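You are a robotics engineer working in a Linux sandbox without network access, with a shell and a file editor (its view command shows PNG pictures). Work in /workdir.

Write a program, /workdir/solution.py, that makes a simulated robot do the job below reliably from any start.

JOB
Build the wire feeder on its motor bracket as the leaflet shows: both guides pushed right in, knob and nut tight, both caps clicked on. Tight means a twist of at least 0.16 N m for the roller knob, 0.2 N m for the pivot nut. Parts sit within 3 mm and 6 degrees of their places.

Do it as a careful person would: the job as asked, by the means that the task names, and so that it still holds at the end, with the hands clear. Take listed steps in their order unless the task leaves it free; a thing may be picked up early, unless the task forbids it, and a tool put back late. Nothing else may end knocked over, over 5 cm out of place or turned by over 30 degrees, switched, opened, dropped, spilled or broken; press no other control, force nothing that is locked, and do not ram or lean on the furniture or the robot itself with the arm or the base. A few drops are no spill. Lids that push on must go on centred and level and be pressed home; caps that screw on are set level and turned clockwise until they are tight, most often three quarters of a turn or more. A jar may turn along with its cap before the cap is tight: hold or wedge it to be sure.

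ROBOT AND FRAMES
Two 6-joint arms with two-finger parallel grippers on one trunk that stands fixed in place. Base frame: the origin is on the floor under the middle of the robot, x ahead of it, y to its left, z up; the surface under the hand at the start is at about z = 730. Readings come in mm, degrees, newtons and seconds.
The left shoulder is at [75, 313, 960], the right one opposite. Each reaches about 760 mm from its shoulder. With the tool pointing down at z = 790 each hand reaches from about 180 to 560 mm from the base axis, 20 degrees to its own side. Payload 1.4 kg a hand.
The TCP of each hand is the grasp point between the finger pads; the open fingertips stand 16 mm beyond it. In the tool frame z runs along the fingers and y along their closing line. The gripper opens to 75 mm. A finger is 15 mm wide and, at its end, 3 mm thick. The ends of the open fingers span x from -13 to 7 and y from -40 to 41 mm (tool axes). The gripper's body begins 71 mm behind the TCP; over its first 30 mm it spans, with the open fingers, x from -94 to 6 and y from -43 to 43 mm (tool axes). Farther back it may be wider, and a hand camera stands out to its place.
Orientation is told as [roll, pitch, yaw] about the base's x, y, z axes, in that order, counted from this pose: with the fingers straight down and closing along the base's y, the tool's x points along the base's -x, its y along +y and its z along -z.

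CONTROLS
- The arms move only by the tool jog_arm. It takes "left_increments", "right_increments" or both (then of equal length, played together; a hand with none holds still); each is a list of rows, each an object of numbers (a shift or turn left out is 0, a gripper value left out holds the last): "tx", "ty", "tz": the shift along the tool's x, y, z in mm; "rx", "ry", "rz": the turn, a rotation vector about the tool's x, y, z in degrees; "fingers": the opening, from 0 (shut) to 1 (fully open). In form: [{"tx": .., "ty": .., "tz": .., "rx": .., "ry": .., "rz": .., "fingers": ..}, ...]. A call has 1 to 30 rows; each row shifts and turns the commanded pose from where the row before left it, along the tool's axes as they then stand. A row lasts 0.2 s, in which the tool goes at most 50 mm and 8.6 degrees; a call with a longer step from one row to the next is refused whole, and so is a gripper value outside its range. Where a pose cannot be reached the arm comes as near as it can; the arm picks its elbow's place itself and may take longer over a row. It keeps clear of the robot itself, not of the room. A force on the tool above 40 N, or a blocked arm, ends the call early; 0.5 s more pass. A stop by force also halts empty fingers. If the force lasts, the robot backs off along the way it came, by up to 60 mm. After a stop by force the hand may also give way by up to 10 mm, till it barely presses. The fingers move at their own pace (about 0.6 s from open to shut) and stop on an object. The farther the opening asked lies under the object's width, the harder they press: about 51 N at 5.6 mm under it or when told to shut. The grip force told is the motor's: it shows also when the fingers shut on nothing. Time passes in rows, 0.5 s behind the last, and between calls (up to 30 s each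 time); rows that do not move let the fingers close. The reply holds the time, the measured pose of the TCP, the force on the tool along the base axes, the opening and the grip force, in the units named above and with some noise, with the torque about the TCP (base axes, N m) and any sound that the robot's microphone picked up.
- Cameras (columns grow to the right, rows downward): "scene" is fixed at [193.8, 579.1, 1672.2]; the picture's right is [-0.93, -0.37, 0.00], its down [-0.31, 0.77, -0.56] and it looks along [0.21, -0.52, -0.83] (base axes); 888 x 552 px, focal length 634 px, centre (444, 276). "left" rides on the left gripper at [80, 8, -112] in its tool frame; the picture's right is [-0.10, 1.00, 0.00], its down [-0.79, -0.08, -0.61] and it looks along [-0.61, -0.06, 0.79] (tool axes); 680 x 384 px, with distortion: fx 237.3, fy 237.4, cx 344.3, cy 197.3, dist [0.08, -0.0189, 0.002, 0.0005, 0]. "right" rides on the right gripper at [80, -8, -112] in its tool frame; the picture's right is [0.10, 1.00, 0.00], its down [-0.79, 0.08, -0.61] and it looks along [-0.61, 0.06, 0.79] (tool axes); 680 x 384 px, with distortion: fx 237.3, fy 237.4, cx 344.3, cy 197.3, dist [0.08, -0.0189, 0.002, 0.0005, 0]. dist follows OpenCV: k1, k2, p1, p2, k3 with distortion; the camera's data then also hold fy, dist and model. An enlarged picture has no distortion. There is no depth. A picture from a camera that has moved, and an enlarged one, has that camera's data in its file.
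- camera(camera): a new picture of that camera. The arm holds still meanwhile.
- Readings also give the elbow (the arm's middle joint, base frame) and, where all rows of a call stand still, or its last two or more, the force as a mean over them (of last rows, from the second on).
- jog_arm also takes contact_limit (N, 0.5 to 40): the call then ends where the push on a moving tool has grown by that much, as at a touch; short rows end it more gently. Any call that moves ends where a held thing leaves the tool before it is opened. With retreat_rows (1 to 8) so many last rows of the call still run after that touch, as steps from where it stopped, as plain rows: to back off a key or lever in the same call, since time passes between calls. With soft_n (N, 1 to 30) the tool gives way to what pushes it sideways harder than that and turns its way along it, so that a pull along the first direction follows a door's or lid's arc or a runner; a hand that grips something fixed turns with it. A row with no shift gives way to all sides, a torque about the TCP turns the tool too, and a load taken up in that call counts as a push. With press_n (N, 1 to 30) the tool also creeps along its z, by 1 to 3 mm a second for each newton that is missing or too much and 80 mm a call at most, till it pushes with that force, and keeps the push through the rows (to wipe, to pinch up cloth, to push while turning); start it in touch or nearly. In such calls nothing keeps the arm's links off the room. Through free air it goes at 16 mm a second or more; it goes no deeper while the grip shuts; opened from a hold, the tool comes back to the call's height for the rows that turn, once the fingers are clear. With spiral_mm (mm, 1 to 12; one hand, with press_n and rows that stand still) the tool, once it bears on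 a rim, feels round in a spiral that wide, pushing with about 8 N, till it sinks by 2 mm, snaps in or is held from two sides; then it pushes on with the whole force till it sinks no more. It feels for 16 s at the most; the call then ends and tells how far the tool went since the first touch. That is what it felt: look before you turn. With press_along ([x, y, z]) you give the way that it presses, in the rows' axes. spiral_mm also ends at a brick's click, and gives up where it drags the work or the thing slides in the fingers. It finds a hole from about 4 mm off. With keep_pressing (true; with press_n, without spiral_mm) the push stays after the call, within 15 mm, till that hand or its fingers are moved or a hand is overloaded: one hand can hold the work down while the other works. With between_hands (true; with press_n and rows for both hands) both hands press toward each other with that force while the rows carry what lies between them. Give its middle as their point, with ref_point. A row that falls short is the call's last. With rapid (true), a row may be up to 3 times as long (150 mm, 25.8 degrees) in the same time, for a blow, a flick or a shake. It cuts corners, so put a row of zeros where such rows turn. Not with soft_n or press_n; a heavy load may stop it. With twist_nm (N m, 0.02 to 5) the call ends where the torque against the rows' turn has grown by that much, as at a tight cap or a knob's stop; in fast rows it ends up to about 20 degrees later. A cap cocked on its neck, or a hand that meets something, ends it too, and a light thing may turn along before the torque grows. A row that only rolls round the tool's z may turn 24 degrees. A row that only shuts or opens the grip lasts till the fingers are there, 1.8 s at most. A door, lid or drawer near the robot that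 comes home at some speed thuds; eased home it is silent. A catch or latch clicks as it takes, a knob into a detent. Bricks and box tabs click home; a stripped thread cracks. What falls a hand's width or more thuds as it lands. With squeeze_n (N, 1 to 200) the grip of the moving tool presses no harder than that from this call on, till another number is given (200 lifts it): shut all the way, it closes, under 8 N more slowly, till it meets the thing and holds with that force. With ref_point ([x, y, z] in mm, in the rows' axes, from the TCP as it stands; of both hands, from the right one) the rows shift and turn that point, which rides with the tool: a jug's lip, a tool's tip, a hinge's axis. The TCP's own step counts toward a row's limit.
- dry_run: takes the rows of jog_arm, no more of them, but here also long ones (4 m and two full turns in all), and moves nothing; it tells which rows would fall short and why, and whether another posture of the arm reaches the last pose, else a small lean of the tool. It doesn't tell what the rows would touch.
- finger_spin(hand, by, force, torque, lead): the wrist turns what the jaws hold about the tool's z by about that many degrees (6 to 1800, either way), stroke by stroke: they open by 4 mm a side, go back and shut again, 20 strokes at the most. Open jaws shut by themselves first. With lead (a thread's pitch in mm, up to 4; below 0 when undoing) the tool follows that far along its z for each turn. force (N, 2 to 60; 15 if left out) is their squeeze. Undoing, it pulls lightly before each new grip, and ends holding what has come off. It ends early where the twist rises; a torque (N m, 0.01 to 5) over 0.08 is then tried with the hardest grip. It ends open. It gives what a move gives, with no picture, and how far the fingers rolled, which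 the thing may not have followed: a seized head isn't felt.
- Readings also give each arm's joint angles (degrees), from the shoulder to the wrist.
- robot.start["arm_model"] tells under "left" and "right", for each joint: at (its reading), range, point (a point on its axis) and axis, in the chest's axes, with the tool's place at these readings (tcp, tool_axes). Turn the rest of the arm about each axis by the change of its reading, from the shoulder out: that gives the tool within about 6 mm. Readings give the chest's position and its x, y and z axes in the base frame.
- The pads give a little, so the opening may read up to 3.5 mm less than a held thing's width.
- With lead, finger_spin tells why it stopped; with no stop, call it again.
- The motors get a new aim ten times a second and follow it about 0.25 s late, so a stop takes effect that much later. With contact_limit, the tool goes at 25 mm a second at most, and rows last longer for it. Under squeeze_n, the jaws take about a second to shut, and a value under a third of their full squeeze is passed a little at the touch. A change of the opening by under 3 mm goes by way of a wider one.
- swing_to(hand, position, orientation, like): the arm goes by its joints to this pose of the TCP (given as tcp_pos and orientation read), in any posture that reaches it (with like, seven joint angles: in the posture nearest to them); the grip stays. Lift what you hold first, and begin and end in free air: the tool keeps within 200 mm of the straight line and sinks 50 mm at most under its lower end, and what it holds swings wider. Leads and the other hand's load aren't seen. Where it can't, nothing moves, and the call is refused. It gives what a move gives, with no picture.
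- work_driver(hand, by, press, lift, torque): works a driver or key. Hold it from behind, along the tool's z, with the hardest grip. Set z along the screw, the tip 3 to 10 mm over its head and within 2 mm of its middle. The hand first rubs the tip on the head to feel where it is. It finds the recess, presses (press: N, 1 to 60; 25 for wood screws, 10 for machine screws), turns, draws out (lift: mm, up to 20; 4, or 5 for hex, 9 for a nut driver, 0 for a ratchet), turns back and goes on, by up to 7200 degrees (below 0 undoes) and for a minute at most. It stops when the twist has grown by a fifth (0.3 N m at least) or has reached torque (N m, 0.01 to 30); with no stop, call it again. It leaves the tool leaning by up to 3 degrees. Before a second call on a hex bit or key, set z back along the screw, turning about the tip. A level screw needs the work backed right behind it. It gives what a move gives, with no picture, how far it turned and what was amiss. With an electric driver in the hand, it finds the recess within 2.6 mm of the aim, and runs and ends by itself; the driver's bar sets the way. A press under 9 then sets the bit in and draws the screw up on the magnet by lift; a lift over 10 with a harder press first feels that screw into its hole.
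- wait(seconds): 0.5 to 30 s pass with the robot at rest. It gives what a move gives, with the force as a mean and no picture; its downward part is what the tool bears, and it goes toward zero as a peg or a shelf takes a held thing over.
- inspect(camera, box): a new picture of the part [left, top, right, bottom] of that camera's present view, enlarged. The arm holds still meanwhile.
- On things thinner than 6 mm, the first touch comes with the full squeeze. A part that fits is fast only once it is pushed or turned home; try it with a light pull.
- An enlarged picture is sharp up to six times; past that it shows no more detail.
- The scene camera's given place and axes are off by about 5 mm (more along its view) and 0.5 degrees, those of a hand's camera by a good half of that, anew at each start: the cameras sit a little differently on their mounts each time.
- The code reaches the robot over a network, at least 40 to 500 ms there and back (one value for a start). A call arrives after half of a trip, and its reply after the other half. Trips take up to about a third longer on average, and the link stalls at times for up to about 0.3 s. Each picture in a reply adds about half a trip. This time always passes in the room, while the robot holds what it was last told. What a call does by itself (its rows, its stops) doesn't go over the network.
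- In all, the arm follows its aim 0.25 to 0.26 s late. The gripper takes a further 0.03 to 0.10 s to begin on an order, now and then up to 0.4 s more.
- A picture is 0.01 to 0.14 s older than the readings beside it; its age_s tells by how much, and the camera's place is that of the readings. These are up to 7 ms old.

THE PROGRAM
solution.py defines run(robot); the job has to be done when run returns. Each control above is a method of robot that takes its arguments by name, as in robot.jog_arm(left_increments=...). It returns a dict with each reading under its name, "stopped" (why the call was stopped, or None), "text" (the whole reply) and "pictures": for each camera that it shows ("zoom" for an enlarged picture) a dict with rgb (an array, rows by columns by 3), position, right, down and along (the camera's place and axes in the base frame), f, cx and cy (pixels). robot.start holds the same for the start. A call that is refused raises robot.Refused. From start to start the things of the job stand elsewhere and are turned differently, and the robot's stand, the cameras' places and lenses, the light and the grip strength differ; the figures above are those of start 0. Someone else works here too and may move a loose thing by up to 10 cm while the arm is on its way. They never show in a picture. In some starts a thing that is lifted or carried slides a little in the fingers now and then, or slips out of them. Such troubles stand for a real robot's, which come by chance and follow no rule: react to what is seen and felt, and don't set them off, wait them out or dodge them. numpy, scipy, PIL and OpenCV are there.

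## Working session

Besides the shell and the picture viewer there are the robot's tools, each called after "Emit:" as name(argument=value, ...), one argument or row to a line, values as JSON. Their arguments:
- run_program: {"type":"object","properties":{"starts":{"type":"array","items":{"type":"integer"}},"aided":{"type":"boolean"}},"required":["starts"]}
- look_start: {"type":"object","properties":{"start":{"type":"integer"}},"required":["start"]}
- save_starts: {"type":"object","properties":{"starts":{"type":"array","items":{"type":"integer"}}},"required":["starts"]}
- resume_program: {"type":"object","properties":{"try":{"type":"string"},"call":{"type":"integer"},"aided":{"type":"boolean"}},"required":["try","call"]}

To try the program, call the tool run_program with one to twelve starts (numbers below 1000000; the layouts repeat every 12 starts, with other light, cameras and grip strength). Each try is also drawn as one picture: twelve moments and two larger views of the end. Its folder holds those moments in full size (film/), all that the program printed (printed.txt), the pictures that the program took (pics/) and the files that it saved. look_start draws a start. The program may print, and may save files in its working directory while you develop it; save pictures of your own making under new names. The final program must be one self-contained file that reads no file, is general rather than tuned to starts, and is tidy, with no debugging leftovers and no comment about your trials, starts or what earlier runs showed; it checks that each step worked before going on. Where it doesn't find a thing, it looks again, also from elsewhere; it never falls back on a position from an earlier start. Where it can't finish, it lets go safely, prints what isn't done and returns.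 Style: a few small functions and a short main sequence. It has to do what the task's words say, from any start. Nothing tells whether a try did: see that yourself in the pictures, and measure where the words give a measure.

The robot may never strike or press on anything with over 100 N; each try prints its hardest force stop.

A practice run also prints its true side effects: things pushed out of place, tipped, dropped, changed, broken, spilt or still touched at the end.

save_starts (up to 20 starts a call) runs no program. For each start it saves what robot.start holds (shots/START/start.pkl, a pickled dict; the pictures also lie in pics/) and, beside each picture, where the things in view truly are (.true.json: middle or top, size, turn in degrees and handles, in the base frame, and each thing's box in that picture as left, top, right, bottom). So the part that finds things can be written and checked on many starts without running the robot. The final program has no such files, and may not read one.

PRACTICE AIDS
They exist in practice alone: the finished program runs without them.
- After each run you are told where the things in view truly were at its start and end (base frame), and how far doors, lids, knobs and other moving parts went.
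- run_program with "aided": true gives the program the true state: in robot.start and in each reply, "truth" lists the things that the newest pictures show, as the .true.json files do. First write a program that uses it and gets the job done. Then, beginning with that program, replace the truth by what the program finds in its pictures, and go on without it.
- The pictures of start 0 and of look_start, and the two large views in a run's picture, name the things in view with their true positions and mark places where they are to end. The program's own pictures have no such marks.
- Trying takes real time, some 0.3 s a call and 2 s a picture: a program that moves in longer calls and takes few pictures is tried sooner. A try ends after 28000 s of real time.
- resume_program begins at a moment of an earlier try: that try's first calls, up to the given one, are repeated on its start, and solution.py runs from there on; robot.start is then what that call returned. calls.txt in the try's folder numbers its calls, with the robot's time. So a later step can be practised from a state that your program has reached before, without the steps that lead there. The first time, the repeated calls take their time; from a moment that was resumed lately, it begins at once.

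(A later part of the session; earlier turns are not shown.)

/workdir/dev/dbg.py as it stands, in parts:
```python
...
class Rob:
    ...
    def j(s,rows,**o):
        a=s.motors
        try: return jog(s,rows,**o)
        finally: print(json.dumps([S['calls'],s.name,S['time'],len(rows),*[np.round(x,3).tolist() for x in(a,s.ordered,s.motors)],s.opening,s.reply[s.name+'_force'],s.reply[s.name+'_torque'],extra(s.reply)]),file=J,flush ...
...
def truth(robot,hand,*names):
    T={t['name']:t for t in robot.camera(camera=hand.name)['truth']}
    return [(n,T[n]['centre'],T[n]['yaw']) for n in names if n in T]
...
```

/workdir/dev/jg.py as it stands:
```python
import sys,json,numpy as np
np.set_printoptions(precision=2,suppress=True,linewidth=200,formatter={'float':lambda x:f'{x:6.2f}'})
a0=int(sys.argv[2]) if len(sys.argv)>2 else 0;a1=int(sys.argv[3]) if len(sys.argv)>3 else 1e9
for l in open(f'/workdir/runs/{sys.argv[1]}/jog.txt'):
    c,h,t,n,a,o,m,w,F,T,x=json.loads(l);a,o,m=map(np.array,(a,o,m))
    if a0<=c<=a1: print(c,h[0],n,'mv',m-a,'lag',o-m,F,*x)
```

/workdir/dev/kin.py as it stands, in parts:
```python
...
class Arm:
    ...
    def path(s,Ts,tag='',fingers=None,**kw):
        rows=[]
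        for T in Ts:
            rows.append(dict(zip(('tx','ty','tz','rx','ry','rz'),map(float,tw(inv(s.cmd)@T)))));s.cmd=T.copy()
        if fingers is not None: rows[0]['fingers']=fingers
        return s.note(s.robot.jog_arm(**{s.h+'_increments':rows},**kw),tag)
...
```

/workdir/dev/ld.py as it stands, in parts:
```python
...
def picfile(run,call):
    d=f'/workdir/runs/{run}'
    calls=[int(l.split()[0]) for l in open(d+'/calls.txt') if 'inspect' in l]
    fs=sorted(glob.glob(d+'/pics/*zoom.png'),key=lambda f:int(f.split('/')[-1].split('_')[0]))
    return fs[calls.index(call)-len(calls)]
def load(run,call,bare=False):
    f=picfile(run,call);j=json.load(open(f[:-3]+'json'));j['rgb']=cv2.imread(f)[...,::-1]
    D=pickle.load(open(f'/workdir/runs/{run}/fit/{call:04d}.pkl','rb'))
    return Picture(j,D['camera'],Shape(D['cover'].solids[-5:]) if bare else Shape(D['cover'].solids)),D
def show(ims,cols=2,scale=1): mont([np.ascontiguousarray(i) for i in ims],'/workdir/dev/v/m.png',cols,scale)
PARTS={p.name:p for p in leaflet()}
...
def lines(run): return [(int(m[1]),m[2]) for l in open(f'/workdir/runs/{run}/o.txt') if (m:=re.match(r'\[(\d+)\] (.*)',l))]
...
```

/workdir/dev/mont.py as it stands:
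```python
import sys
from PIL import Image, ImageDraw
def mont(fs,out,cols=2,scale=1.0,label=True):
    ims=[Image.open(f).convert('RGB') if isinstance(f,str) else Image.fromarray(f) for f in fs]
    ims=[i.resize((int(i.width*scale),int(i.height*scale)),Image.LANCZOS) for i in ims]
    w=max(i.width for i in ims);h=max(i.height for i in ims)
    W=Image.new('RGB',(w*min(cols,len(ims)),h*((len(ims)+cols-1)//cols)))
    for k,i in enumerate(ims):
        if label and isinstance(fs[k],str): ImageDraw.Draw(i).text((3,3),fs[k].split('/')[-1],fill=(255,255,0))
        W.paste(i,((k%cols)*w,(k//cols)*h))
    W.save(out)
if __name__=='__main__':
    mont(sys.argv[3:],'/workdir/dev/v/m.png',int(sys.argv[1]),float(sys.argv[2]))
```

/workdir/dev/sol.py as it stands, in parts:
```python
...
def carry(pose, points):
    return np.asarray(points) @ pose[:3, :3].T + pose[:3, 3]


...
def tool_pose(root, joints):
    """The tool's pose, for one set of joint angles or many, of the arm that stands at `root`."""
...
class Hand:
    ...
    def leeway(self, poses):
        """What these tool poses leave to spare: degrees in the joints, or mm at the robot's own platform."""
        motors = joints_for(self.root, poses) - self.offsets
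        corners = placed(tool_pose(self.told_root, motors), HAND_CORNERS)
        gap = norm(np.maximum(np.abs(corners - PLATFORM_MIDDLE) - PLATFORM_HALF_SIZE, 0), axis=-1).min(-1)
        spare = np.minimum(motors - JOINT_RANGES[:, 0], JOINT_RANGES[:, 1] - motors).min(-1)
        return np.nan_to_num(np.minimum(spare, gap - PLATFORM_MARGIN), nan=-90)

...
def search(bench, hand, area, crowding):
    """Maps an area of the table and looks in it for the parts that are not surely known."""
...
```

View /workdir/dev/v/m.png

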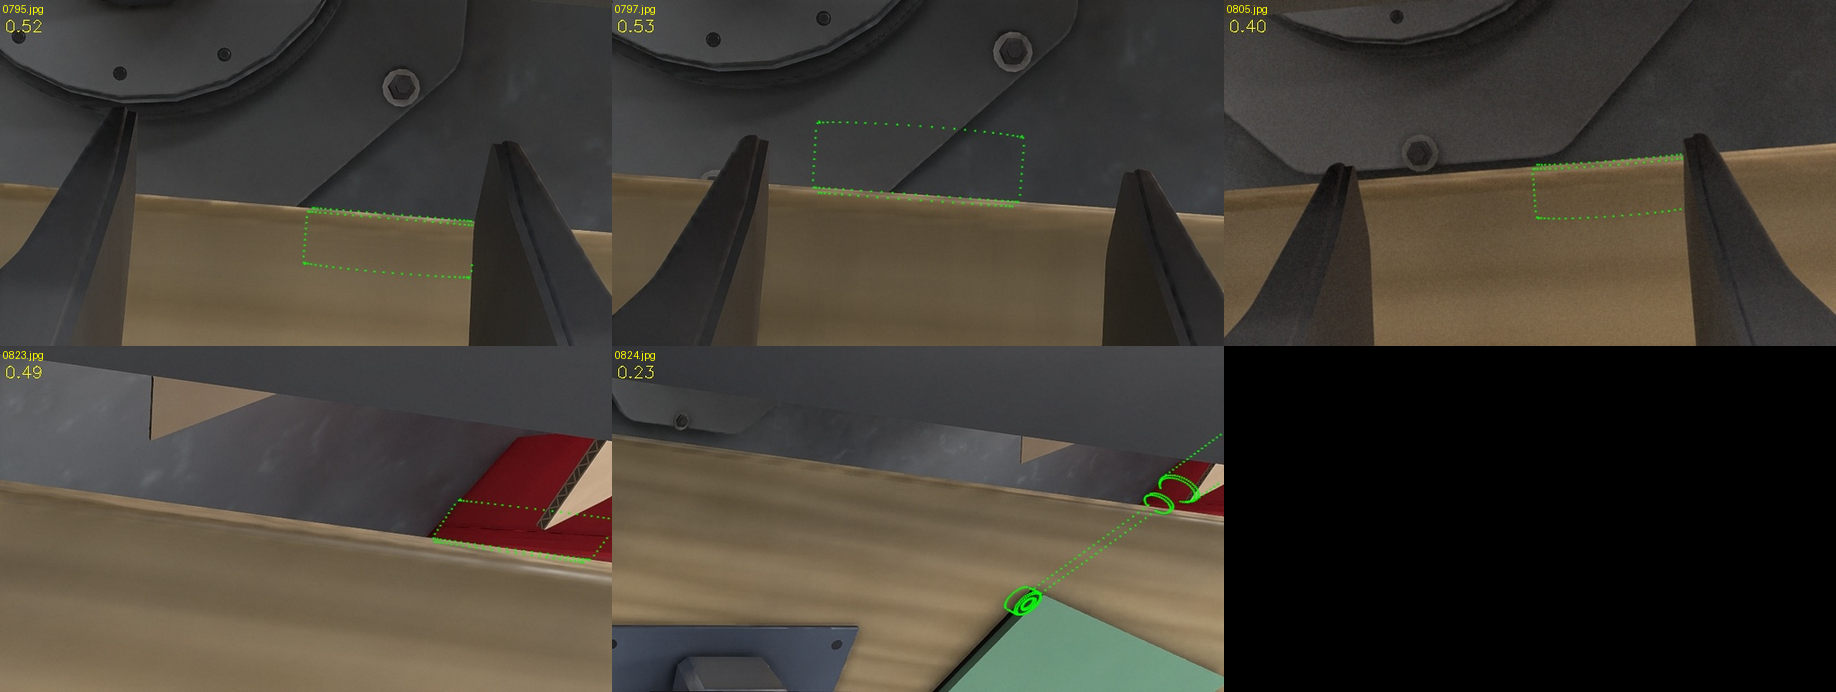

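```bash
cd /workdir/dev && ./rg 037_start40 30 90 | grep blob | cut -c1-170; grep "blob.*bearing'" ../runs/037_start40/o.txt | awk -F'[][]' '{print $4}' | awk '{printf "%d %d\n",$1/20,$2/20}' | sort | uniq -c; grep -l "forearm leant" ../runs/03*/o.txt; grep -h "forearm leant" ../runs/03*/o.txt; python3 - <<'E'
from ld import *
run='037_start40'
ims=[]
calls=[int(l.split()[0]) for l in open(f'../runs/{run}/calls.txt') if 'inspect' in l]
for c in calls:
    if 30<c<75 and not os.path.exists(f'../runs/{run}/fit/{c:04d}.jpg'):
        f=picfile(run,c);j=json.load(open(f[:-3]+'json'))
        if j['position'][1]<0: print(c,f);ims.append(cv2.imread(f)[...,::-1])
show(ims,3,0.9)
E
```

```text
[35] blob [181.28 81.03 744. ] [('pressure bearing', 0.0)]
[36] blob [181.28 81.03 744. ] [('tension lever', 0.08)]
[37] blob [180.64 -93.2 744. ] [('drive roller', 0.08), ('roller knob', 0.0), ('bearing cap', 0.0)]
[38] blob [180.64 -93.2 744. ] [('pressure arm', 0.07)]
[39] blob [334.87 70.97 744. ] [('drive roller', 0.0), ('roller knob', 0.11), ('bearing cap', 0.22)]
[40] blob [334.87 70.97 744. ] [('pressure arm', 0.63)]
[42] blob [ 285.92 -301.94 744. ] [('pressure bearing', 0.16)]
[43] blob [ 285.92 -301.94 744. ] [('tension lever', 0.71)]
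[44] blob [ 180.72 -382.32 744. ] [('drive roller', 0.19), ('roller knob', 0.08), ('bearing cap', 0.0)]
[45] blob [ 180.72 -382.32 744. ] [('pressure arm', 0.0)]
[48] blob [ 504.17 -260.57 744. ] [('outlet guide', 0.7), ('pivot nut', 0.12), ('lever cap', 0.2)]
[49] blob [459.36 138.8 744. ] [('drive roller', 0.65), ('roller knob', 0.27), ('bearing cap', 0.16)]
[51] blob [ 492.93 -441.18 744. ] [('outlet guide', 0.22), ('pivot nut', 0.15), ('lever cap', 0.84)]
[52] blob [ 467.38 -493.98 744. ] [('drive roller', 0.05), ('roller knob', 0.14), ('bearing cap', 0.77)]
[53] blob [ 499.57 -475.92 744. ] [('drive roller', 0.15), ('roller knob', 0.18), ('bearing cap', 0.39)]
[54] blob [ 499.57 -475.92 744. ] [('pressure arm', 0.05)]
[57] blob [541.29 94.15 744. ] [('outlet guide', 0.11), ('pivot nut', 0.6), ('lever cap', 0.25)]
[59] blob [ 500.91 -476.65 744. ] [('drive roller', 0.22), ('roller knob', 0.3), ('bearing cap', 0.34)]
[60] blob [ 500.91 -476.65 744. ] [('pressure arm', 0.0)]
[65] blob [174.85 107.41 744. ] [('drive roller', 0.0), ('roller knob', 0.07), ('bearing cap', 0.0)]
[66] blob [174.85 107.41 744. ] [('pressure arm', 0.08)]
[67] blob [275.38 179.4 744. ] [('drive roller', 0.31), ('roller knob', 0.6), ('bearing cap', 0.0)]
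[71] blob [452.98 232.29 744. ] [('inlet guide', 0.75)]
      1 14 -15
     21 35 -1
      2 8 4
     16 9 4
../runs/037_start38/o.txt
[504] SAID ['the left forearm leant on something, up to 19 N']
[505] SAID ['the left forearm leant on something, up to 19 N']
[506] SAID ['the left forearm leant on something, up to 5 N']
34 /workdir/runs/037_start40/pics/044_zoom.png
41 /workdir/runs/037_start40/pics/052_zoom.png
47 /workdir/runs/037_start40/pics/059_zoom.png
50 /workdir/runs/037_start40/pics/062_zoom.png
56 /workdir/runs/037_start40/pics/070_zoom.png
58 /workdir/runs/037_start40/pics/072_zoom.png
```

View /workdir/dev/v/m.png

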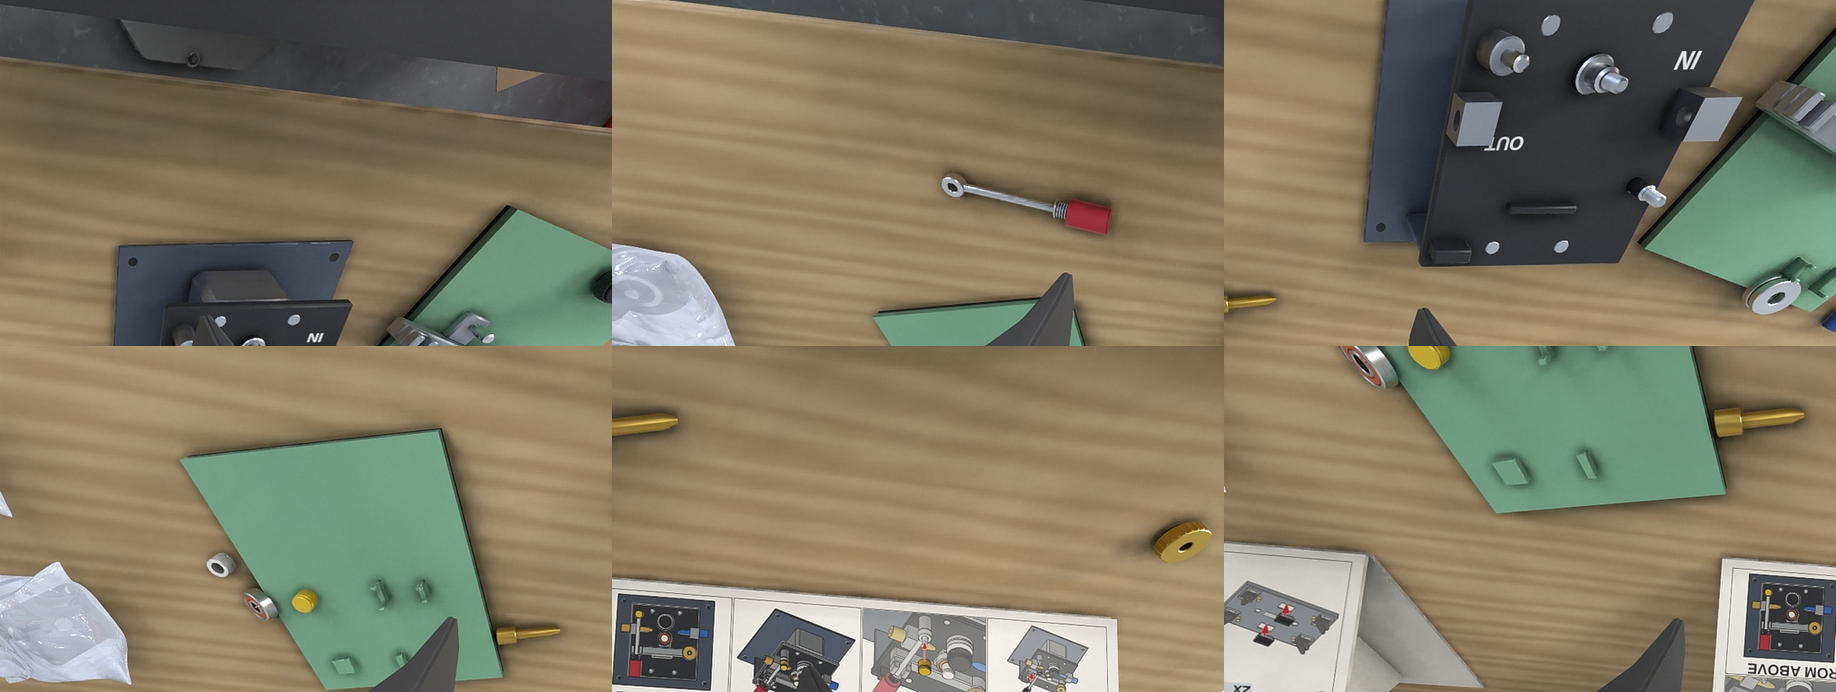

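```bash
cd /workdir/dev && ./rg 037_start38 478 520 ; python3 jg.py 037_start38 484 507 | cut -c1-200;  python3 - <<'E'
from ld import *
run='037_start38'
b=pickle.load(gzip.open(f'../runs/{run}/ck_505.pkl','rb'))[0]
h=b.hands[0]
for l in open(f'../runs/{run}/jog.txt'):
    j=json.loads(l)
    if 488<=j[0]<=520 and j[1]=='left':
        T=tool_pose(h.root,np.array(j[6])+h.offsets)
        print(j[0],np.array(j[6]),T[:3,3],'z',T[:3,2],'x',T[:3,0],'leeway',round(h.leeway(T),1))
print(h.root,h.offsets)
E
```

```text
[478] tighten 0.35 0.39 25.30 -0.56
[481] CHECKPOINT roller knob t 600.10 cpu 60.78
[483] seated roller knob [ 0.04 0.05 0.01 -0.44 -0.13 0. ] 0.71
[483] CHECKPOINT pressure arm t 600.10 cpu 61.09
[483] plan pressure arm 27.18 direct inf here 4.26 0 spin 0 tilt 15.00 2
[487] loose pressure arm [183.63 264.35 731.9 ] [ 0.02 -0. 1. ] moved [-4.03 -2.89 4.66] 0.43
[487] plan pressure arm 24.39 direct inf here 1.25 0 spin 0 tilt 22.50 2
[489] near [-0.41 -0.25 -1.1 ] 0.55
[491] at grip [ 3.41 -1.37 -4. 0.38 0.66 0.03]
[492] at grip [ 4.6 -1.21 -2.47 0.38 0.98 0.37]
[492] TROUBLE the fingers have landed on something
[492] CHECKPOINT pressure arm t 623.70 cpu 67.80
[492] plan pressure arm 30.82 direct inf here 7.67 0 spin 0 tilt 22.50 2
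[495] loose pressure arm [182.33 263.68 729.51] [0.03 0.04 1. ] moved [-1.3 -0.67 -2.39] 0.36
[495] plan pressure arm 27.61 direct inf here 4.47 0 spin 0 tilt 22.50 2
[497] near [-0.74 0.23 0.15] 0.59
[499] at grip [ 4.19 -0.49 -3.73 0.27 1.25 0.24]
[500] at grip [ 6.08 -0.83 -1.43 0.38 1.65 0.11]
[501] at grip [ 6.3 -1.39 -0.17 0.18 0.92 0.1 ]
[503] closed 18.20 53.00
[504] SAID ['the left forearm leant on something, up to 19 N']
[504] short [-0.01 2.84 1.83 -5.15 0.3 -0.12]
[505] SAID ['the left forearm leant on something, up to 19 N']
[505] TROUBLE something is in the way of the left hand
[505] CHECKPOINT pressure arm t 645.40 cpu 74.39
[506] SAID ['the left forearm leant on something, up to 5 N']
[514] blob [214.16 268.33 744. ] [('bearing cap', 0.04)]
[515] blob [214.16 268.33 744. ] [('pressure arm', 0.38)]
[516] blob [280.81 379.97 744. ] [('bearing cap', 0.05)]
[517] blob [280.81 379.97 744. ] [('pressure arm', 0.1)]
[518] blob [187.55 106.06 744. ] [('bearing cap', 0.05)]
[519] blob [187.55 106.06 744. ] [('pressure arm', 0.0)]
[520] blob [388.21 386.51 744. ] [('bearing cap', 0.0)]
484 r 20 mv [-82.06 -44.80  38.68   7.32  -0.95  33.47] lag [ -0.05  -0.50   0.59   0.08   0.25   0.04] [1.5, -0.2, 0.0]
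485 l 23 mv [-53.35  43.61   4.63  -2.06  -3.54 -21.30] lag [  0.02   0.41  -0.05  -1.01   0.12  -0.33] [-4.1, 1.9, 2.7]
486 l 1 mv [  0.02  -0.00  -0.21  -0.07  -0.07  -0.06] lag [ -0.01   0.60  -0.04  -0.77   0.14  -0.12] [-1.9, 0.8, 1.5]
488 l 3 mv [ -1.74  12.42  -6.49   1.61   0.30   0.25] lag [ -0.28   1.52  -0.19  -0.27   0.61  -0.08] [-4.3, 2.7, 5.5]
490 l 6 mv [ -4.40 -22.83  26.40 -33.55   5.95   9.67] lag [ -0.09  -0.70   0.20  -0.54   0.83   0.37] [3.2, -0.8, -2.4]
491 l 2 mv [  0.07   0.57  -0.45   0.57   0.09   0.20] lag [  0.27   1.50  -0.24  -2.18   0.78   0.19] [-2.8, 0.4, 10.8]
492 l 2 mv [  0.00   0.31   0.14  -0.14   0.06  -0.32] lag [  0.18   1.23   0.43  -2.09   0.75   0.10] [2.0, -0.7, 6.7]
493 l 11 mv [  4.49  15.53 -23.61  36.03  -5.95  -9.56] lag [ -0.04   0.67  -0.63   0.84  -0.48  -0.38] [-3.5, 0.9, 4.3]
494 l 1 mv [ -0.03  -0.06   0.04  -0.02   0.07   0.02] lag [  0.10   0.83  -0.57   0.17  -0.57  -0.33] [-1.9, 0.9, 1.7]
496 l 4 mv [  0.67   6.65  -2.58  -2.50  -1.53  -1.08] lag [  0.49   2.29  -0.45  -1.90  -0.44  -0.56] [-3.7, -1.4, 9.4]
498 l 6 mv [ -3.36 -22.61  26.54 -33.95   5.67   8.48] lag [ -0.44  -1.09   0.30  -0.84   0.68   0.79] [4.8, -1.4, 1.6]
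499 l 2 mv [ -0.18   0.73  -0.68   0.82   0.14   0.28] lag [ -0.28   1.18   0.10  -2.75   0.56   0.56] [-0.6, 2.1, 13.0]
500 l 2 mv [  0.07   0.40   0.28  -0.27  -0.01   0.08] lag [ -0.17   0.81   0.59  -2.53   0.16   0.50] [1.5, 0.2, 13.0]
501 l 2 mv [ -0.16  -0.53   0.88  -1.09  -0.00   0.13] lag [ -0.19  -0.58  -0.27  -1.49   0.23   0.39] [1.8, 2.3, 7.4]
502 l 1 mv [  0.07  -0.03   0.05   0.31  -0.04  -0.11] lag [ -0.07  -1.50   0.06   1.15   0.04   0.11] [0.9, 0.1, 0.9]
503 l 1 mv [ -0.21  -0.16   0.32  -0.52   0.07   0.23] lag [  0.17  -1.08  -0.25   1.55  -0.05  -0.17] [2.8, -0.9, 1.2]
504 l 6 mv [  4.47  29.73 -36.23  50.26  -7.29 -12.96] lag [  0.23   3.81   1.49  -4.24  -0.24  -0.49] [-5.0, 1.2, 10.9] the left forearm leant on something, up to 19 N
505 l 1 mv [ -0.27   0.02  -0.17   0.15   0.05   0.11] lag [  0.27  -0.02   0.17  -0.15  -0.05  -0.11] [-4.6, 2.3, 3.4] the left forearm leant on something, up to 19 N
506 l 14 mv [ -4.45 -31.40  35.70 -51.14   7.30  13.37] lag [  0.45   0.51   0.07   1.97  -0.05  -0.61] [-0.3, 0.5, 10.0] the left forearm leant on something, up to 5 N
507 l 4 mv [  0.21   1.43  -1.53   1.52  -0.11  -0.40] lag [  0.49   2.39   0.85  -2.75  -0.12  -0.58] [1.2, -3.8, 16.9]
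488 [-18.45  56.68 106.2   73.84  -2.95 -22.13] [189.33 260.95 778.83] z [-0.78  0.2  -0.6 ] x [-0.45  0.48  0.75] leeway 4.3
490 [-22.84  33.85 132.6   40.29   3.   -12.46] [185.66 260.97 752.96] z [-0.34  0.2  -0.92] x [-0.78  0.49  0.4 ] leeway 6.2
491 [-22.78  34.42 132.14  40.86   3.09 -12.26] [185.08 261.51 752.93] z [-0.35  0.2  -0.91] x [-0.78  0.48  0.41] leeway 5.8
492 [-22.77  34.73 132.28  40.73   3.15 -12.59] [183.71 262.54 752.  ] z [-0.36  0.21 -0.91] x [-0.77  0.49  0.41] leeway 5.3
493 [-18.28  50.26 108.68  76.76  -2.81 -22.14] [188.66 262.08 807.91] z [-0.77  0.2  -0.61] x [-0.47  0.48  0.74] leeway 3.2
494 [-18.31  50.2  108.72  76.73  -2.74 -22.12] [188.66 262.18 808.01] z [-0.76  0.2  -0.61] x [-0.47  0.48  0.74] leeway 3.2
496 [-17.64  56.85 106.14  74.24  -4.26 -23.2 ] [188.13 260.32 779.56] z [-0.79  0.17 -0.59] x [-0.45  0.49  0.74] leeway 4.2
498 [-21.    34.25 132.67  40.29   1.41 -14.71] [184.14 263.44 751.72] z [-0.37  0.16 -0.92] x [-0.77  0.5   0.4 ] leeway 4.8
499 [-21.18  34.98 131.99  41.11   1.55 -14.43] [183.61 263.36 751.85] z [-0.38  0.17 -0.91] x [-0.77  0.49  0.41] leeway 4.3
500 [-21.11  35.38 132.28  40.84   1.53 -14.35] [181.15 264.38 750.49] z [-0.38  0.17 -0.91] x [-0.77  0.49  0.42] leeway 3.7
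501 [-21.27  34.84 133.16  39.74   1.53 -14.22] [180.23 264.22 749.45] z [-0.37  0.17 -0.91] x [-0.77  0.49  0.41] leeway 4.1
502 [-21.2   34.81 133.22  40.06   1.49 -14.33] [178.99 264.84 750.29] z [-0.38  0.17 -0.91] x [-0.77  0.49  0.41] leeway 2.5
503 [-21.41  34.65 133.54  39.54   1.56 -14.1 ] [178.82 264.39 749.55] z [-0.37  0.17 -0.91] x [-0.77  0.49  0.41] leeway 3.1
504 [-16.94  64.38  97.31  89.8   -5.73 -27.06] [190.13 260.03 808.5 ] z [-0.91  0.17 -0.37] x [-0.25  0.49  0.84] leeway -1.8
505 [-17.21  64.4   97.13  89.95  -5.68 -26.96] [190.52 259.24 808.79] z [-0.91  0.17 -0.37] x [-0.25  0.49  0.84] leeway -2.0
506 [-21.66  33.   132.84  38.82   1.62 -13.59] [191.49 258.54 751.25] z [-0.33  0.16 -0.93] x [-0.79  0.49  0.36] leeway 11.4
507 [-21.46  34.43 131.31  40.33   1.51 -13.99] [192.42 258.74 750.98] z [-0.35  0.16 -0.92] x [-0.78  0.49  0.38] leeway 11.8
508 [-21.77  34.49 131.22  40.62   1.63 -13.86] [191.66 258.41 751.52] z [-0.35  0.17 -0.92] x [-0.78  0.5   0.39] leeway 10.8
509 [-21.58  34.49 131.21  39.31   1.56 -13.91] [196.26 256.99 748.5 ] z [-0.33  0.16 -0.93] x [-0.79  0.5   0.36] leeway 16.5
510 [-21.39  28.76 131.28  42.67   1.66 -14.04] [203.46 255.21 769.87] z [-0.3   0.14 -0.94] x [-0.8   0.5   0.33] leeway 12.2
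511 [-21.78 -18.18 131.71  68.45   0.33  -3.82] [183.17 249.46 925.37] z [ 0.03 -0.01 -1.  ] x [-0.93  0.37 -0.03] leeway 19.5
512 [-21.84 -18.22 131.74  68.47   0.32  -3.55] [182.87 249.14 925.37] z [ 0.03 -0.01 -1.  ] x [-0.93  0.36 -0.03] leeway 19.5
[ 45.74 302.57 961.72] [ 0.3  -0.22  0.83 -4.15 -0.05  3.7 ]
```

```bash
cd /workdir/dev && grep -n "CHECKPOINT p" ../runs/037_start43/o.txt | head -9; awk -F'[][]' '$2>=560 && $2<=880' ../runs/037_start43/o.txt | grep "swing\|straighten\|CHECK\|stroke\|tighten\|TROUBLE\|closed" | tr -s ' ' | sed 's/pressure arm//' | cut -c1-70 | awk 'NR>8' | paste - - | column -t -s$'\t' | head -70
```

```text
377:[474] CHECKPOINT pressure arm t 622.80 cpu 77.83
390:[494] CHECKPOINT pressure arm t 669.50 cpu 88.20
422:[534] CHECKPOINT pressure arm t 719.00 cpu 93.82
425:[537] CHECKPOINT pivot nut t 720.40 cpu 95.33
450:[563] CHECKPOINT pivot nut t 757.70 cpu 98.62
638:[797] CHECKPOINT pivot nut t 1091.90 cpu 106.48
649:[811] CHECKPOINT pivot nut t 1111.60 cpu 107.57
684:[845] CHECKPOINT pivot nut t 1161.40 cpu 110.13
720:[880] CHECKPOINT pivot nut t 1211.70 cpu 113.07bash: column: command not found
```

```bash
cd /workdir/dev && awk -F'[][]' '$2>=530 && $2<=850' ../runs/037_start43/o.txt | grep "swing\|straighten\|CHECK\|stroke\|tighten\|TROUBLE\|closed\|seated\|bracket" | python3 -c "
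import sys,re
out=[]
for l in sys.stdin:
    c=l.split(']')[0][1:];n=[float(x) for x in re.findall(r'-?\d+\.\d*',l)]
    if ' swing ' in l and 'TROUBLE' not in l: out.append(f'sw{n[5]:.1f}')
    elif ' bracket ' in l: out.append(f'|{c} b({n[0]:.0f},{n[1]:.0f},{n[5]:.0f})')
    elif 'seated' in l: out.append(f'h{n[2]:.1f}')
    elif 'stroke' in l: out.append(f'st{l.split()[2]}:{n[0]:.2f}')
    elif '] tighten' in l: out.append(f't{n[0]:.2f}')
    else: out.append('\n'+l.strip()[:50])
print(' '.join(out))"; python3 mont.py 3 0.9 $(ls ../runs/037_start43/fit/*.jpg | awk -F/ '{n=substr($NF,1,4)+0} n>=797 && n<=830' | head -9)
```

```text
|530 b(-1,1,0) 
[534] CHECKPOINT pressure arm t 719.00 cpu 93.82 |536 b(1,-0,0) h0.2 
[537] CHECKPOINT pivot nut t 720.40 cpu 95.33 
[545] closed 23.20 52.20 |549 b(-2,3,0) sw0.0 |552 b(0,0,0) sw0.0 |555 b(0,-1,-0) sw-0.0 |558 b(1,-1,-0) sw0.0 
[563] CHECKPOINT pivot nut t 757.70 cpu 98.62 |564 b(0,1,0) sw-0.2 h6.0 |569 b(-1,-2,-0) sw-0.1 h5.7 st21:-0.01 |579 b(0,-1,0) sw-0.1 h5.4 st22:0.01 |588 b(-0,-0,-0) sw-0.2 h5.1 st22:-0.03 |598 b(0,0,-0) sw-0.2 h4.7 st22:-0.04 |606 b(-1,-1,0) sw-0.2 h4.3 st22:-0.05 |616 b(1,1,-0) sw-0.2 h3.7 st22:0.03 |626 b(0,0,0) sw-0.3 h3.4 st22:-0.02 |634 b(-1,-1,0) sw-0.4 h2.9 st22:0.00 |644 b(0,1,0) sw-6.5 h1.9 st22:0.04 |654 b(0,-0,-0) sw-6.7 h1.9 st22:-0.03 |662 b(-0,-1,0) sw-6.7 h1.6 t0.02 t0.05 t0.02 t0.08 t0.04 t0.08 t0.09 t0.05 t0.08 t0.07 t0.02 t0.04 t0.06 t0.03 t0.06 t-0.01 t-0.02 t0.01 t-0.00 t0.02 t0.00 |692 b(1,0,-0) sw-6.7 h0.7 t0.05 t-0.02 t0.04 t0.07 t0.08 t0.11 t0.06 t0.05 t0.05 t0.04 t0.03 t0.05 t0.00 t0.04 t0.01 t-0.00 t0.01 t0.01 t0.01 t-0.00 t-0.04 |721 b(-1,0,0) sw-6.7 h0.7 t0.04 t0.05 t0.08 t0.04 t0.08 t0.06 t-0.00 t0.08 t0.04 t0.05 t0.03 t-0.00 t0.07 t0.01 t-0.00 t0.04 t0.03 t-0.00 t-0.01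 t-0.02 t-0.04 |751 b(-0,-1,0) sw-6.7 h0.2 t0.01 t0.03 t0.12 t0.04 t0.09 t0.08 t0.06 t0.06 t0.03 t0.04 t0.04 t0.03 t0.01 t0.04 t0.04 t0.03 t-0.01 t0.02 t0.04 t0.07 t0.04 |781 b(1,2,-0) sw-6.5 h-0.0 t0.25 t0.17 t0.26 t0.24 t0.29 t0.24 t0.29 t0.39 
[797] CHECKPOINT pivot nut t 1091.90 cpu 106.48 |798 b(-0,1,0) sw-6.7 h0.3 |802 b(1,0,0) sw-6.7 h0.0 
[807] closed 23.50 51.90 
[811] CHECKPOINT pivot nut t 1111.60 cpu 107.57 |812 b(-1,1,-0) sw-6.8 h0.2 |816 b(3,-1,-0) sw-6.8 
[816] straighten -6.78 |822 b(0,1,0) sw-6.5 
[822] straighten -6.50 |828 b(-0,0,0) sw-6.5 
[828] straighten -6.49 |834 b(-0,0,0) sw-6.6 
[834] straighten -6.59 |838 b(0,-0,0) sw-6.5 
[838] straighten -6.51 |842 b(-0,1,0) sw-6.3 
[842] straighten -6.34 
[845] TROUBLE the pressure arm does not swing back 
[845] CHECKPOINT pivot nut t 1161.40 cpu 110.13 |846 b(0,-0,0) sw-6.6 h-0.1 |850 b(0,-0,-0) sw-6.6 
[850] straighten -6.61
```

View /workdir/dev/v/m.png

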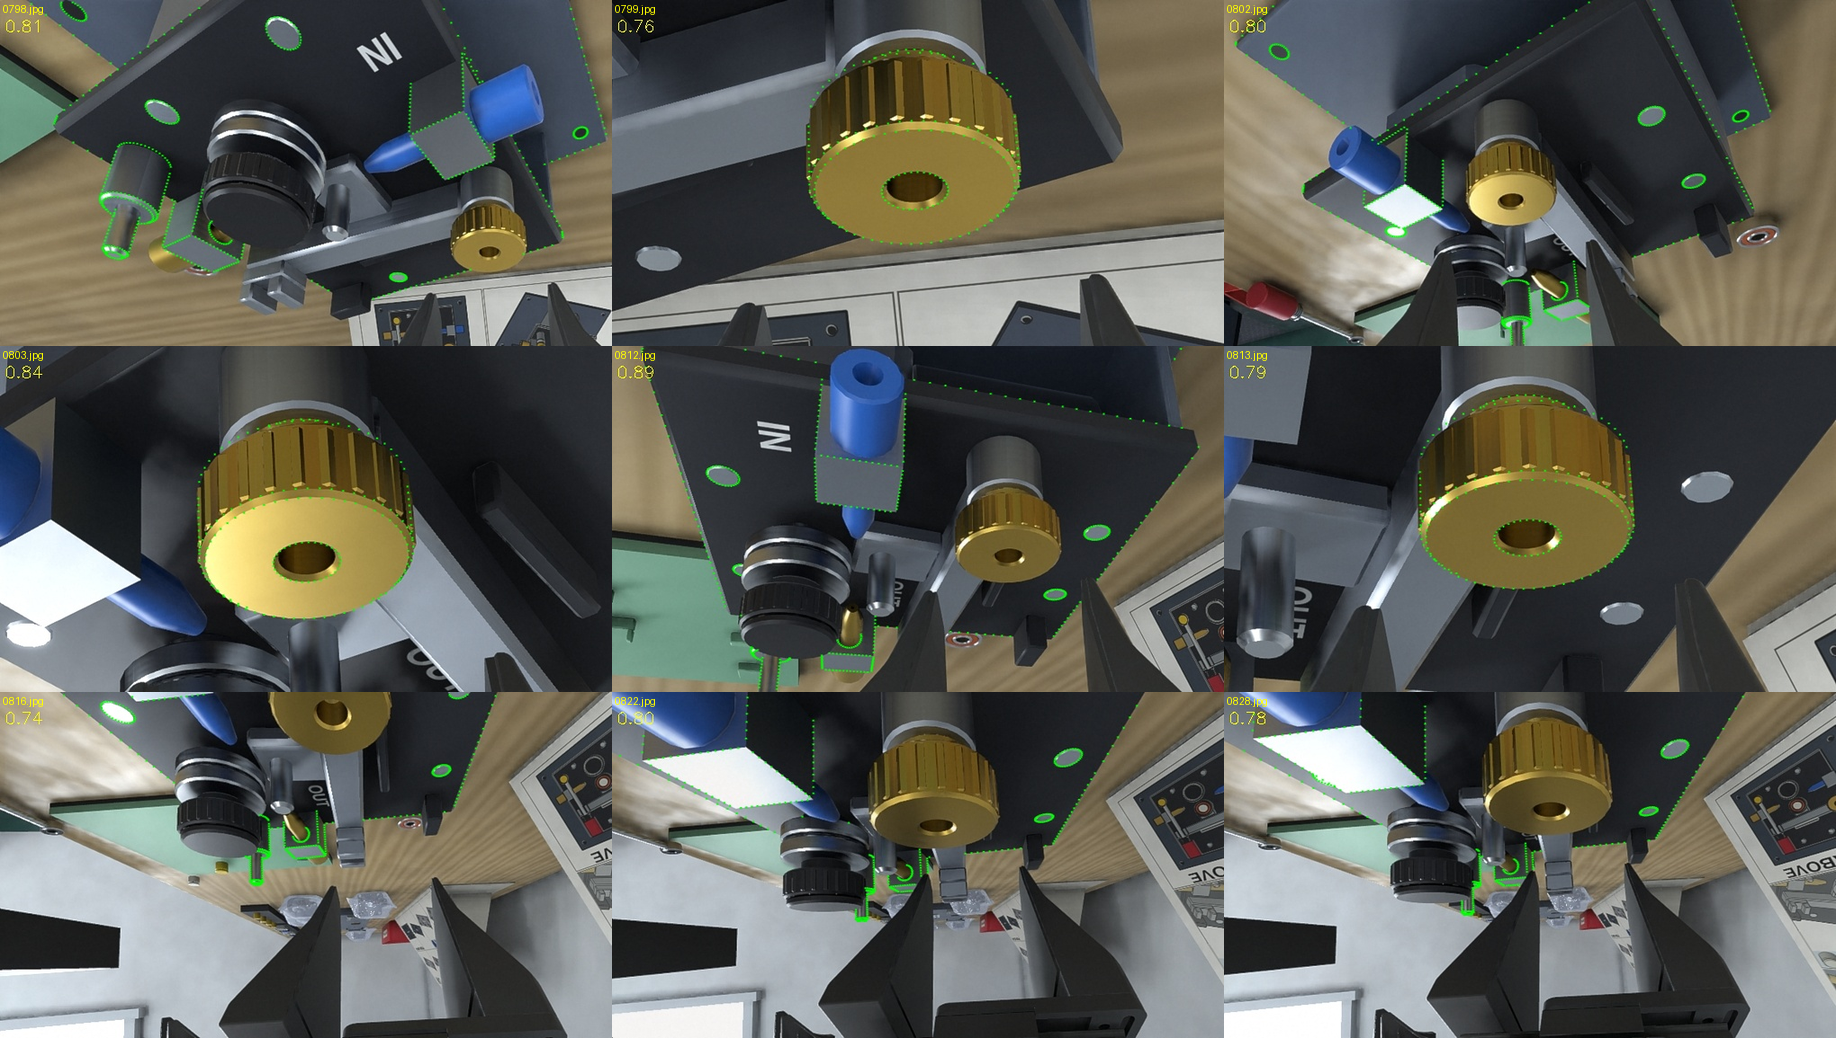

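```bash
cd /workdir/dev && python3 mont.py 3 0.9 ../runs/037_start47/fit/{0906,0909,0911,0919,0920,0928}.jpg $(ls ../runs/037_start41/fit/*.jpg | awk -F/ '{n=substr($NF,1,4)+0} n>=629 && n<=640' | head -3); ./rg 037_start41 515 560 | cut -c1-120; ./rg 037_start41 625 645| cut -c1-120
```

```text
[518] loose pressure arm [351.49 346.5 728.41] [ 0.01 -0.01 1. ] moved [-4.32 -1.43 1.35] 0.59
[518] plan pressure arm 4.73 direct 4.73 here -1.25 0 spin 165 tilt 7.50 3
[520] near [ 0.47 -0.28 -0.09] 0.64
[522] at grip [ 0.08 -0.48 0.71 0.19 -0.03 0.08]
[523] closed 17.50 52.10
[525] held pressure arm [-1.07 -0.24 18.98] [ 0.14 -0.24 0.23 0.33 -0.02 -0.49] 0.68
[525] seat cost 5.57
[526] SAID ['heard: thud', 'stopped in row 9 (left hand): the held thing left the tool; the commanded pose is now the me
[526] TROUBLE stopped in row 9 (left hand): the held thing left the tool; the commanded pose is now the measured one
[526] CHECKPOINT pressure arm t 708.20 cpu 67.12
[533] blob [238.76 132.4 744. ] [('bearing cap', 0.0)]
[534] blob [238.76 132.4 744. ] [('pressure arm', 0.09)]
[535] blob [381.34 426.24 744. ] [('bearing cap', 0.06)]
[536] blob [381.34 426.24 744. ] [('pressure arm', 0.03)]
[537] blob [360.59 343.66 744. ] [('bearing cap', 0.12)]
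[538] blob [360.59 343.66 744. ] [('pressure arm', 0.53)]
[538] plan pressure arm 11.62 direct 11.62 here 3.52 0 spin 165 tilt 7.50 3
[541] loose pressure arm [380.33 386.61 728.45] [ 0. -0.01 1. ] moved [-5.19 -0.21 2.47] 0.63
[541] plan pressure arm 7.78 direct 7.78 here 1.67 0 spin 165 tilt 7.50 3
[543] near [ 0.61 -0.28 0.01] 0.65
[545] at grip [ 1.12 0.2 0.98 -0.25 0.28 0.18]
[546] at grip [ 0.22 0.5 1.07 -0.01 0.07 -0.22]
[547] closed 17.50 52.30
[548] TROUBLE the pressure arm has slipped out
[548] CHECKPOINT pressure arm t 739.80 cpu 73.45
[549] SAID ['stopped in row 1 (left hand): the held thing left the tool; the commanded pose is now the measured one']
[549] TROUBLE stopped in row 1 (left hand): the held thing left the tool; the commanded pose is now the measured one
[549] CHECKPOINT pressure arm t 740.70 cpu 73.52
[556] blob [233.11 352.91 744. ] [('bearing cap', 0.0)]
[557] blob [233.11 352.91 744. ] [('pressure arm', 0.0)]
[558] blob [356.65 343.73 744. ] [('bearing cap', 0.14)]
[559] blob [356.65 343.73 744. ] [('pressure arm', 0.59)]
[559] plan pressure arm 15.31 direct 15.31 here 3.94 0 spin 165 tilt 0.00 3
[625] at grip [ 2.11 -2.18 0.33 0.52 0.31 0.06]
[626] at grip [-2.43 1.52 -0.51 -0.18 -0.44 -0.02]
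[627] at grip [-0.05 -1.38 -0.59 0.11 0.25 0.06]
[628] closed 23.50 51.70
[630] held pivot nut [ 3.71 0.05 18.64] [-0.72 0.05 1.56 -0.11 1.09 0. ] 0.75
[630] seat cost 5.02
[631] SAID ['heard: thud', 'stopped in row 10 (left hand): the held thing left the tool; the commanded pose is now the m
[631] TROUBLE stopped in row 10 (left hand): the held thing left the tool; the commanded pose is now the measured one
[631] CHECKPOINT pivot nut t 836.80 cpu 85.89
```

View /workdir/dev/v/m.png

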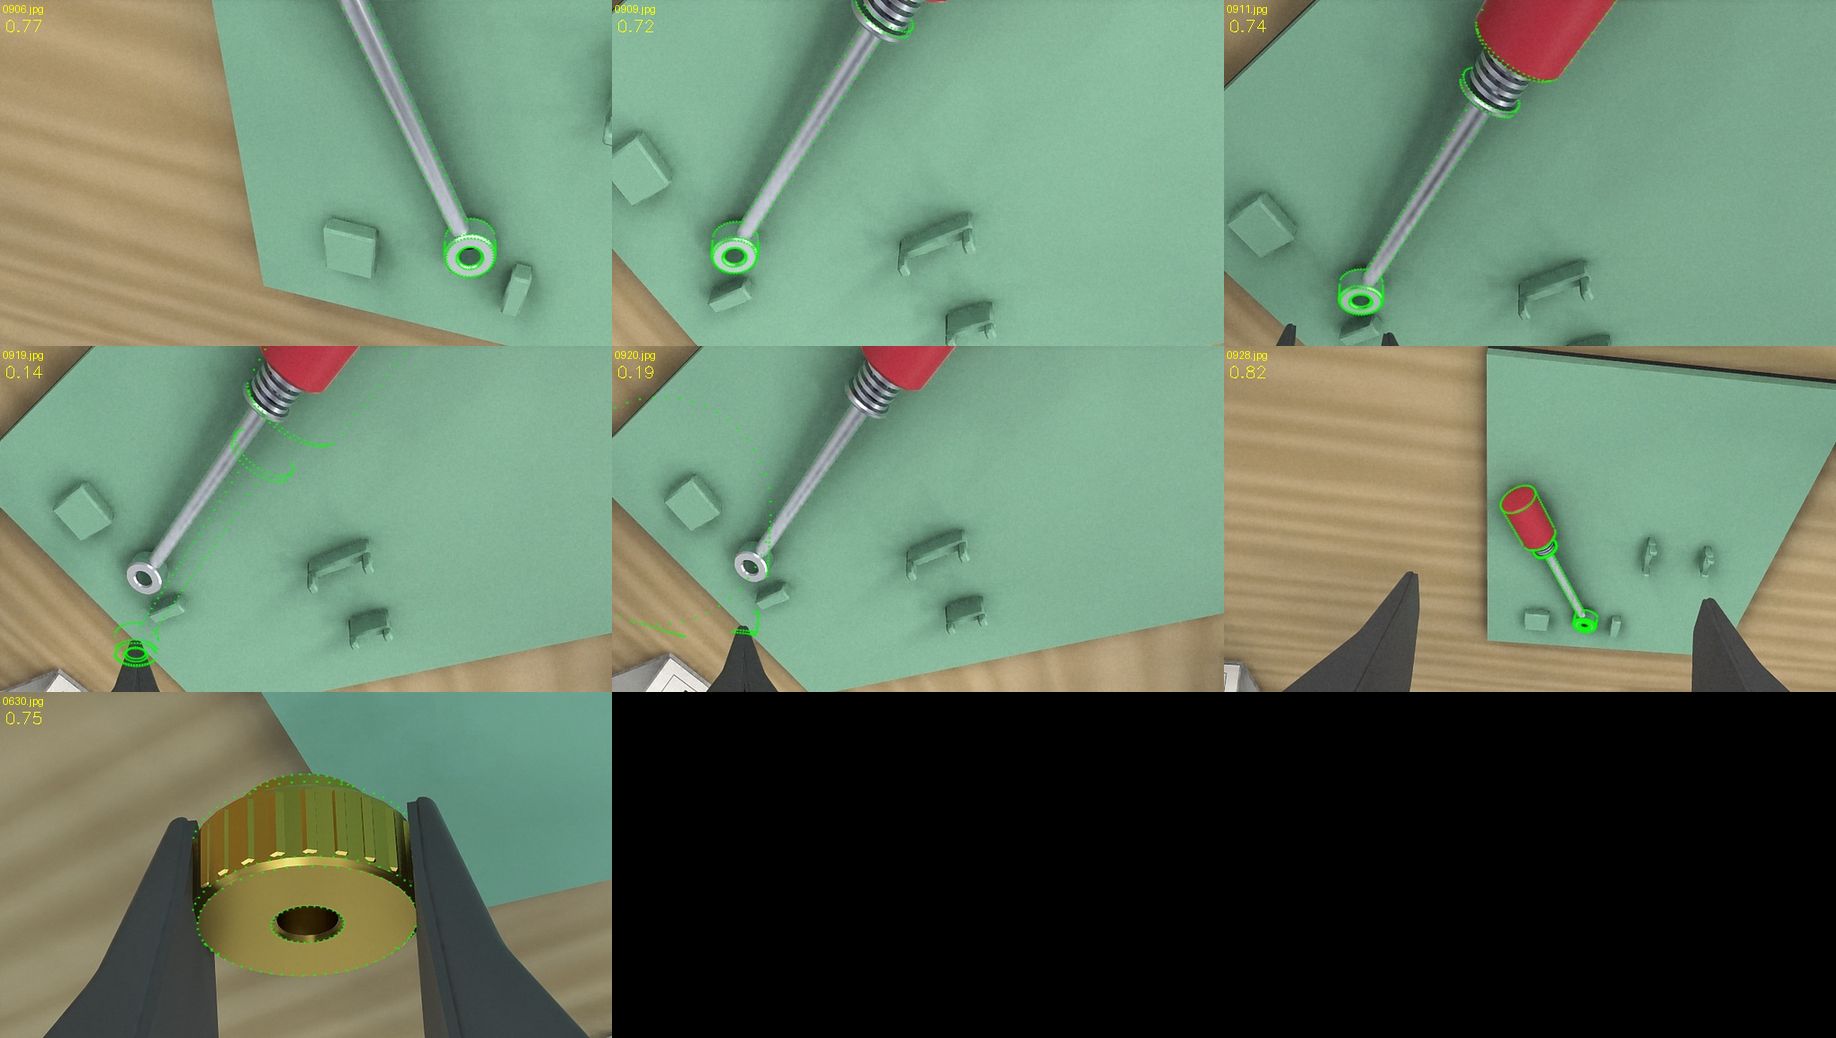

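```bash
cd /workdir/dev && mkdir -p old && cp -r src old/src_037 && cp sol.py old/sol_037.py && cat ed.py && df -h /workdir | tail -1 && du -sh ../runs && cat > ds.py <<'E'
"""dataset of close views of loose parts"""
from ld import *
def dataset(prefixes):
    out=[]
    for run in sorted(r.split('/')[-1] for p in prefixes for r in glob.glob(f'/workdir/runs/{p}_*')):
        T=tr.truth(int(run.split('start')[1])%12);touched=set();cur=None
        for c,l in lines(run):
            if l.startswith('CHECKPOINT'): cur=([k for k in PARTS if k in l] or [None])[0]
            if l.startswith(('closed','at grip')) or 'not where' in l or 'has moved' in l: touched.add(cur)
            if not l.startswith(('blob','loose')): continue
            place=np.array(re.search(r'\[([^\]]*)\]',l)[1].split(),float)
            names=[k for k in PARTS if k in l];kind=l.split()[0]
            if kind=='loose':
                if names[0] in touched or float(l.split()[-1])<.2: continue
                D=pickle.load(open(f'/workdir/runs/{run}/fit/{c:04d}.pkl','rb'));place=carry(D['T'],PARTS[names[0]].mark)
            elif cur: 
                if not (run=='037_start40' and c in(823,)): continue
            true=[k for k in PARTS if k in T and norm(place[:2]-T[k]['centre'][:2])<14+PARTS[k].size*.45]
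            true.sort(key=lambda k:norm(place[:2]-T[k]['centre'][:2]))
            true=true[0] if true else None
            if kind=='blob' and 'drive roller' in names: names.append('pressure bearing')
            out.append(dict(run=run,call=c,kind=kind,place=place,names=names,true=true,tilt=T[true]['tilt'] if true else None))
    return out
if __name__=='__main__':
    D=dataset(['035','037']);pickle.dump(D,open('ds.pkl','wb'))
    import collections
    print(len(D),collections.Counter((d['kind'],d['true'] in d['names']) for d in D))
    for n in PARTS: print(n,[tr.truth(l).get(n,{}).get('tilt') for l in range(12)])
E
python3 ds.py
```

```text
import glob
def sub(f,a,b):
    f=glob.glob(f'/workdir/dev/src/{f}*')[0] if '/' not in f else f
    s=open(f).read();assert s.count(a)==1,(f,a,s.count(a));open(f,'w').write(s.replace(a,b))
def fn(f,name,new):
    """replace a top-level def/class or a method by new text"""
    import ast
    f=glob.glob(f'/workdir/dev/src/{f}*')[0];s=open(f).read();L=s.split('\n')
    n=[n for n in ast.walk(ast.parse(s)) if isinstance(n,(ast.FunctionDef,ast.ClassDef)) and n.name==name];assert len(n)==1,name
    n=n[0];a=min([n.lineno]+[d.lineno for d in n.decorator_list])-1
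    L[a:n.end_lineno]=new.strip('\n').split('\n') if new else [];open(f,'w').write('\n'.join(L))
/dev/vda        252G   12G   70G  15% /
9.8G	../runs
994 Counter({('blob', False): 527, ('blob', True): 254, ('loose', True): 212, ('loose', False): 1})
inlet guide [12, 7, 12, 43, 146, 12, 6, 6, 56, 12, 12, 19]
outlet guide [12, 12, 6, 12, 6, 12, 6, 12, 15, 12, 6, 12]
drive roller [0, 0, 0, 0, 0, 0, 0, 23, 0, 0, 0, 0]
roller knob [0, 0, 0, 0, 0, 0, 0, 0, 0, 0, 60, 0]
pressure arm [10, 0, 0, 0, 0, 0, 0, 0, 12, 0, 0, 0]
pivot nut [0, 0, 0, 0, 0, 0, 0, 0, 0, 0, 0, 0]
pressure bearing [0, 0, 0, 0, 28, 0, 0, 0, 0, 0, 0, 0]
bearing cap [0, 0, 0, 0, 180, 0, 0, 0, 0, 0, 0, 0]
tension lever [12, 12, 12, 4, 12, 2, 12, 12, 4, 12, 12, 12]
lever cap [0, 0, 0, 0, 0, 0, 0, 0, 0, 0, 0, 0]
```

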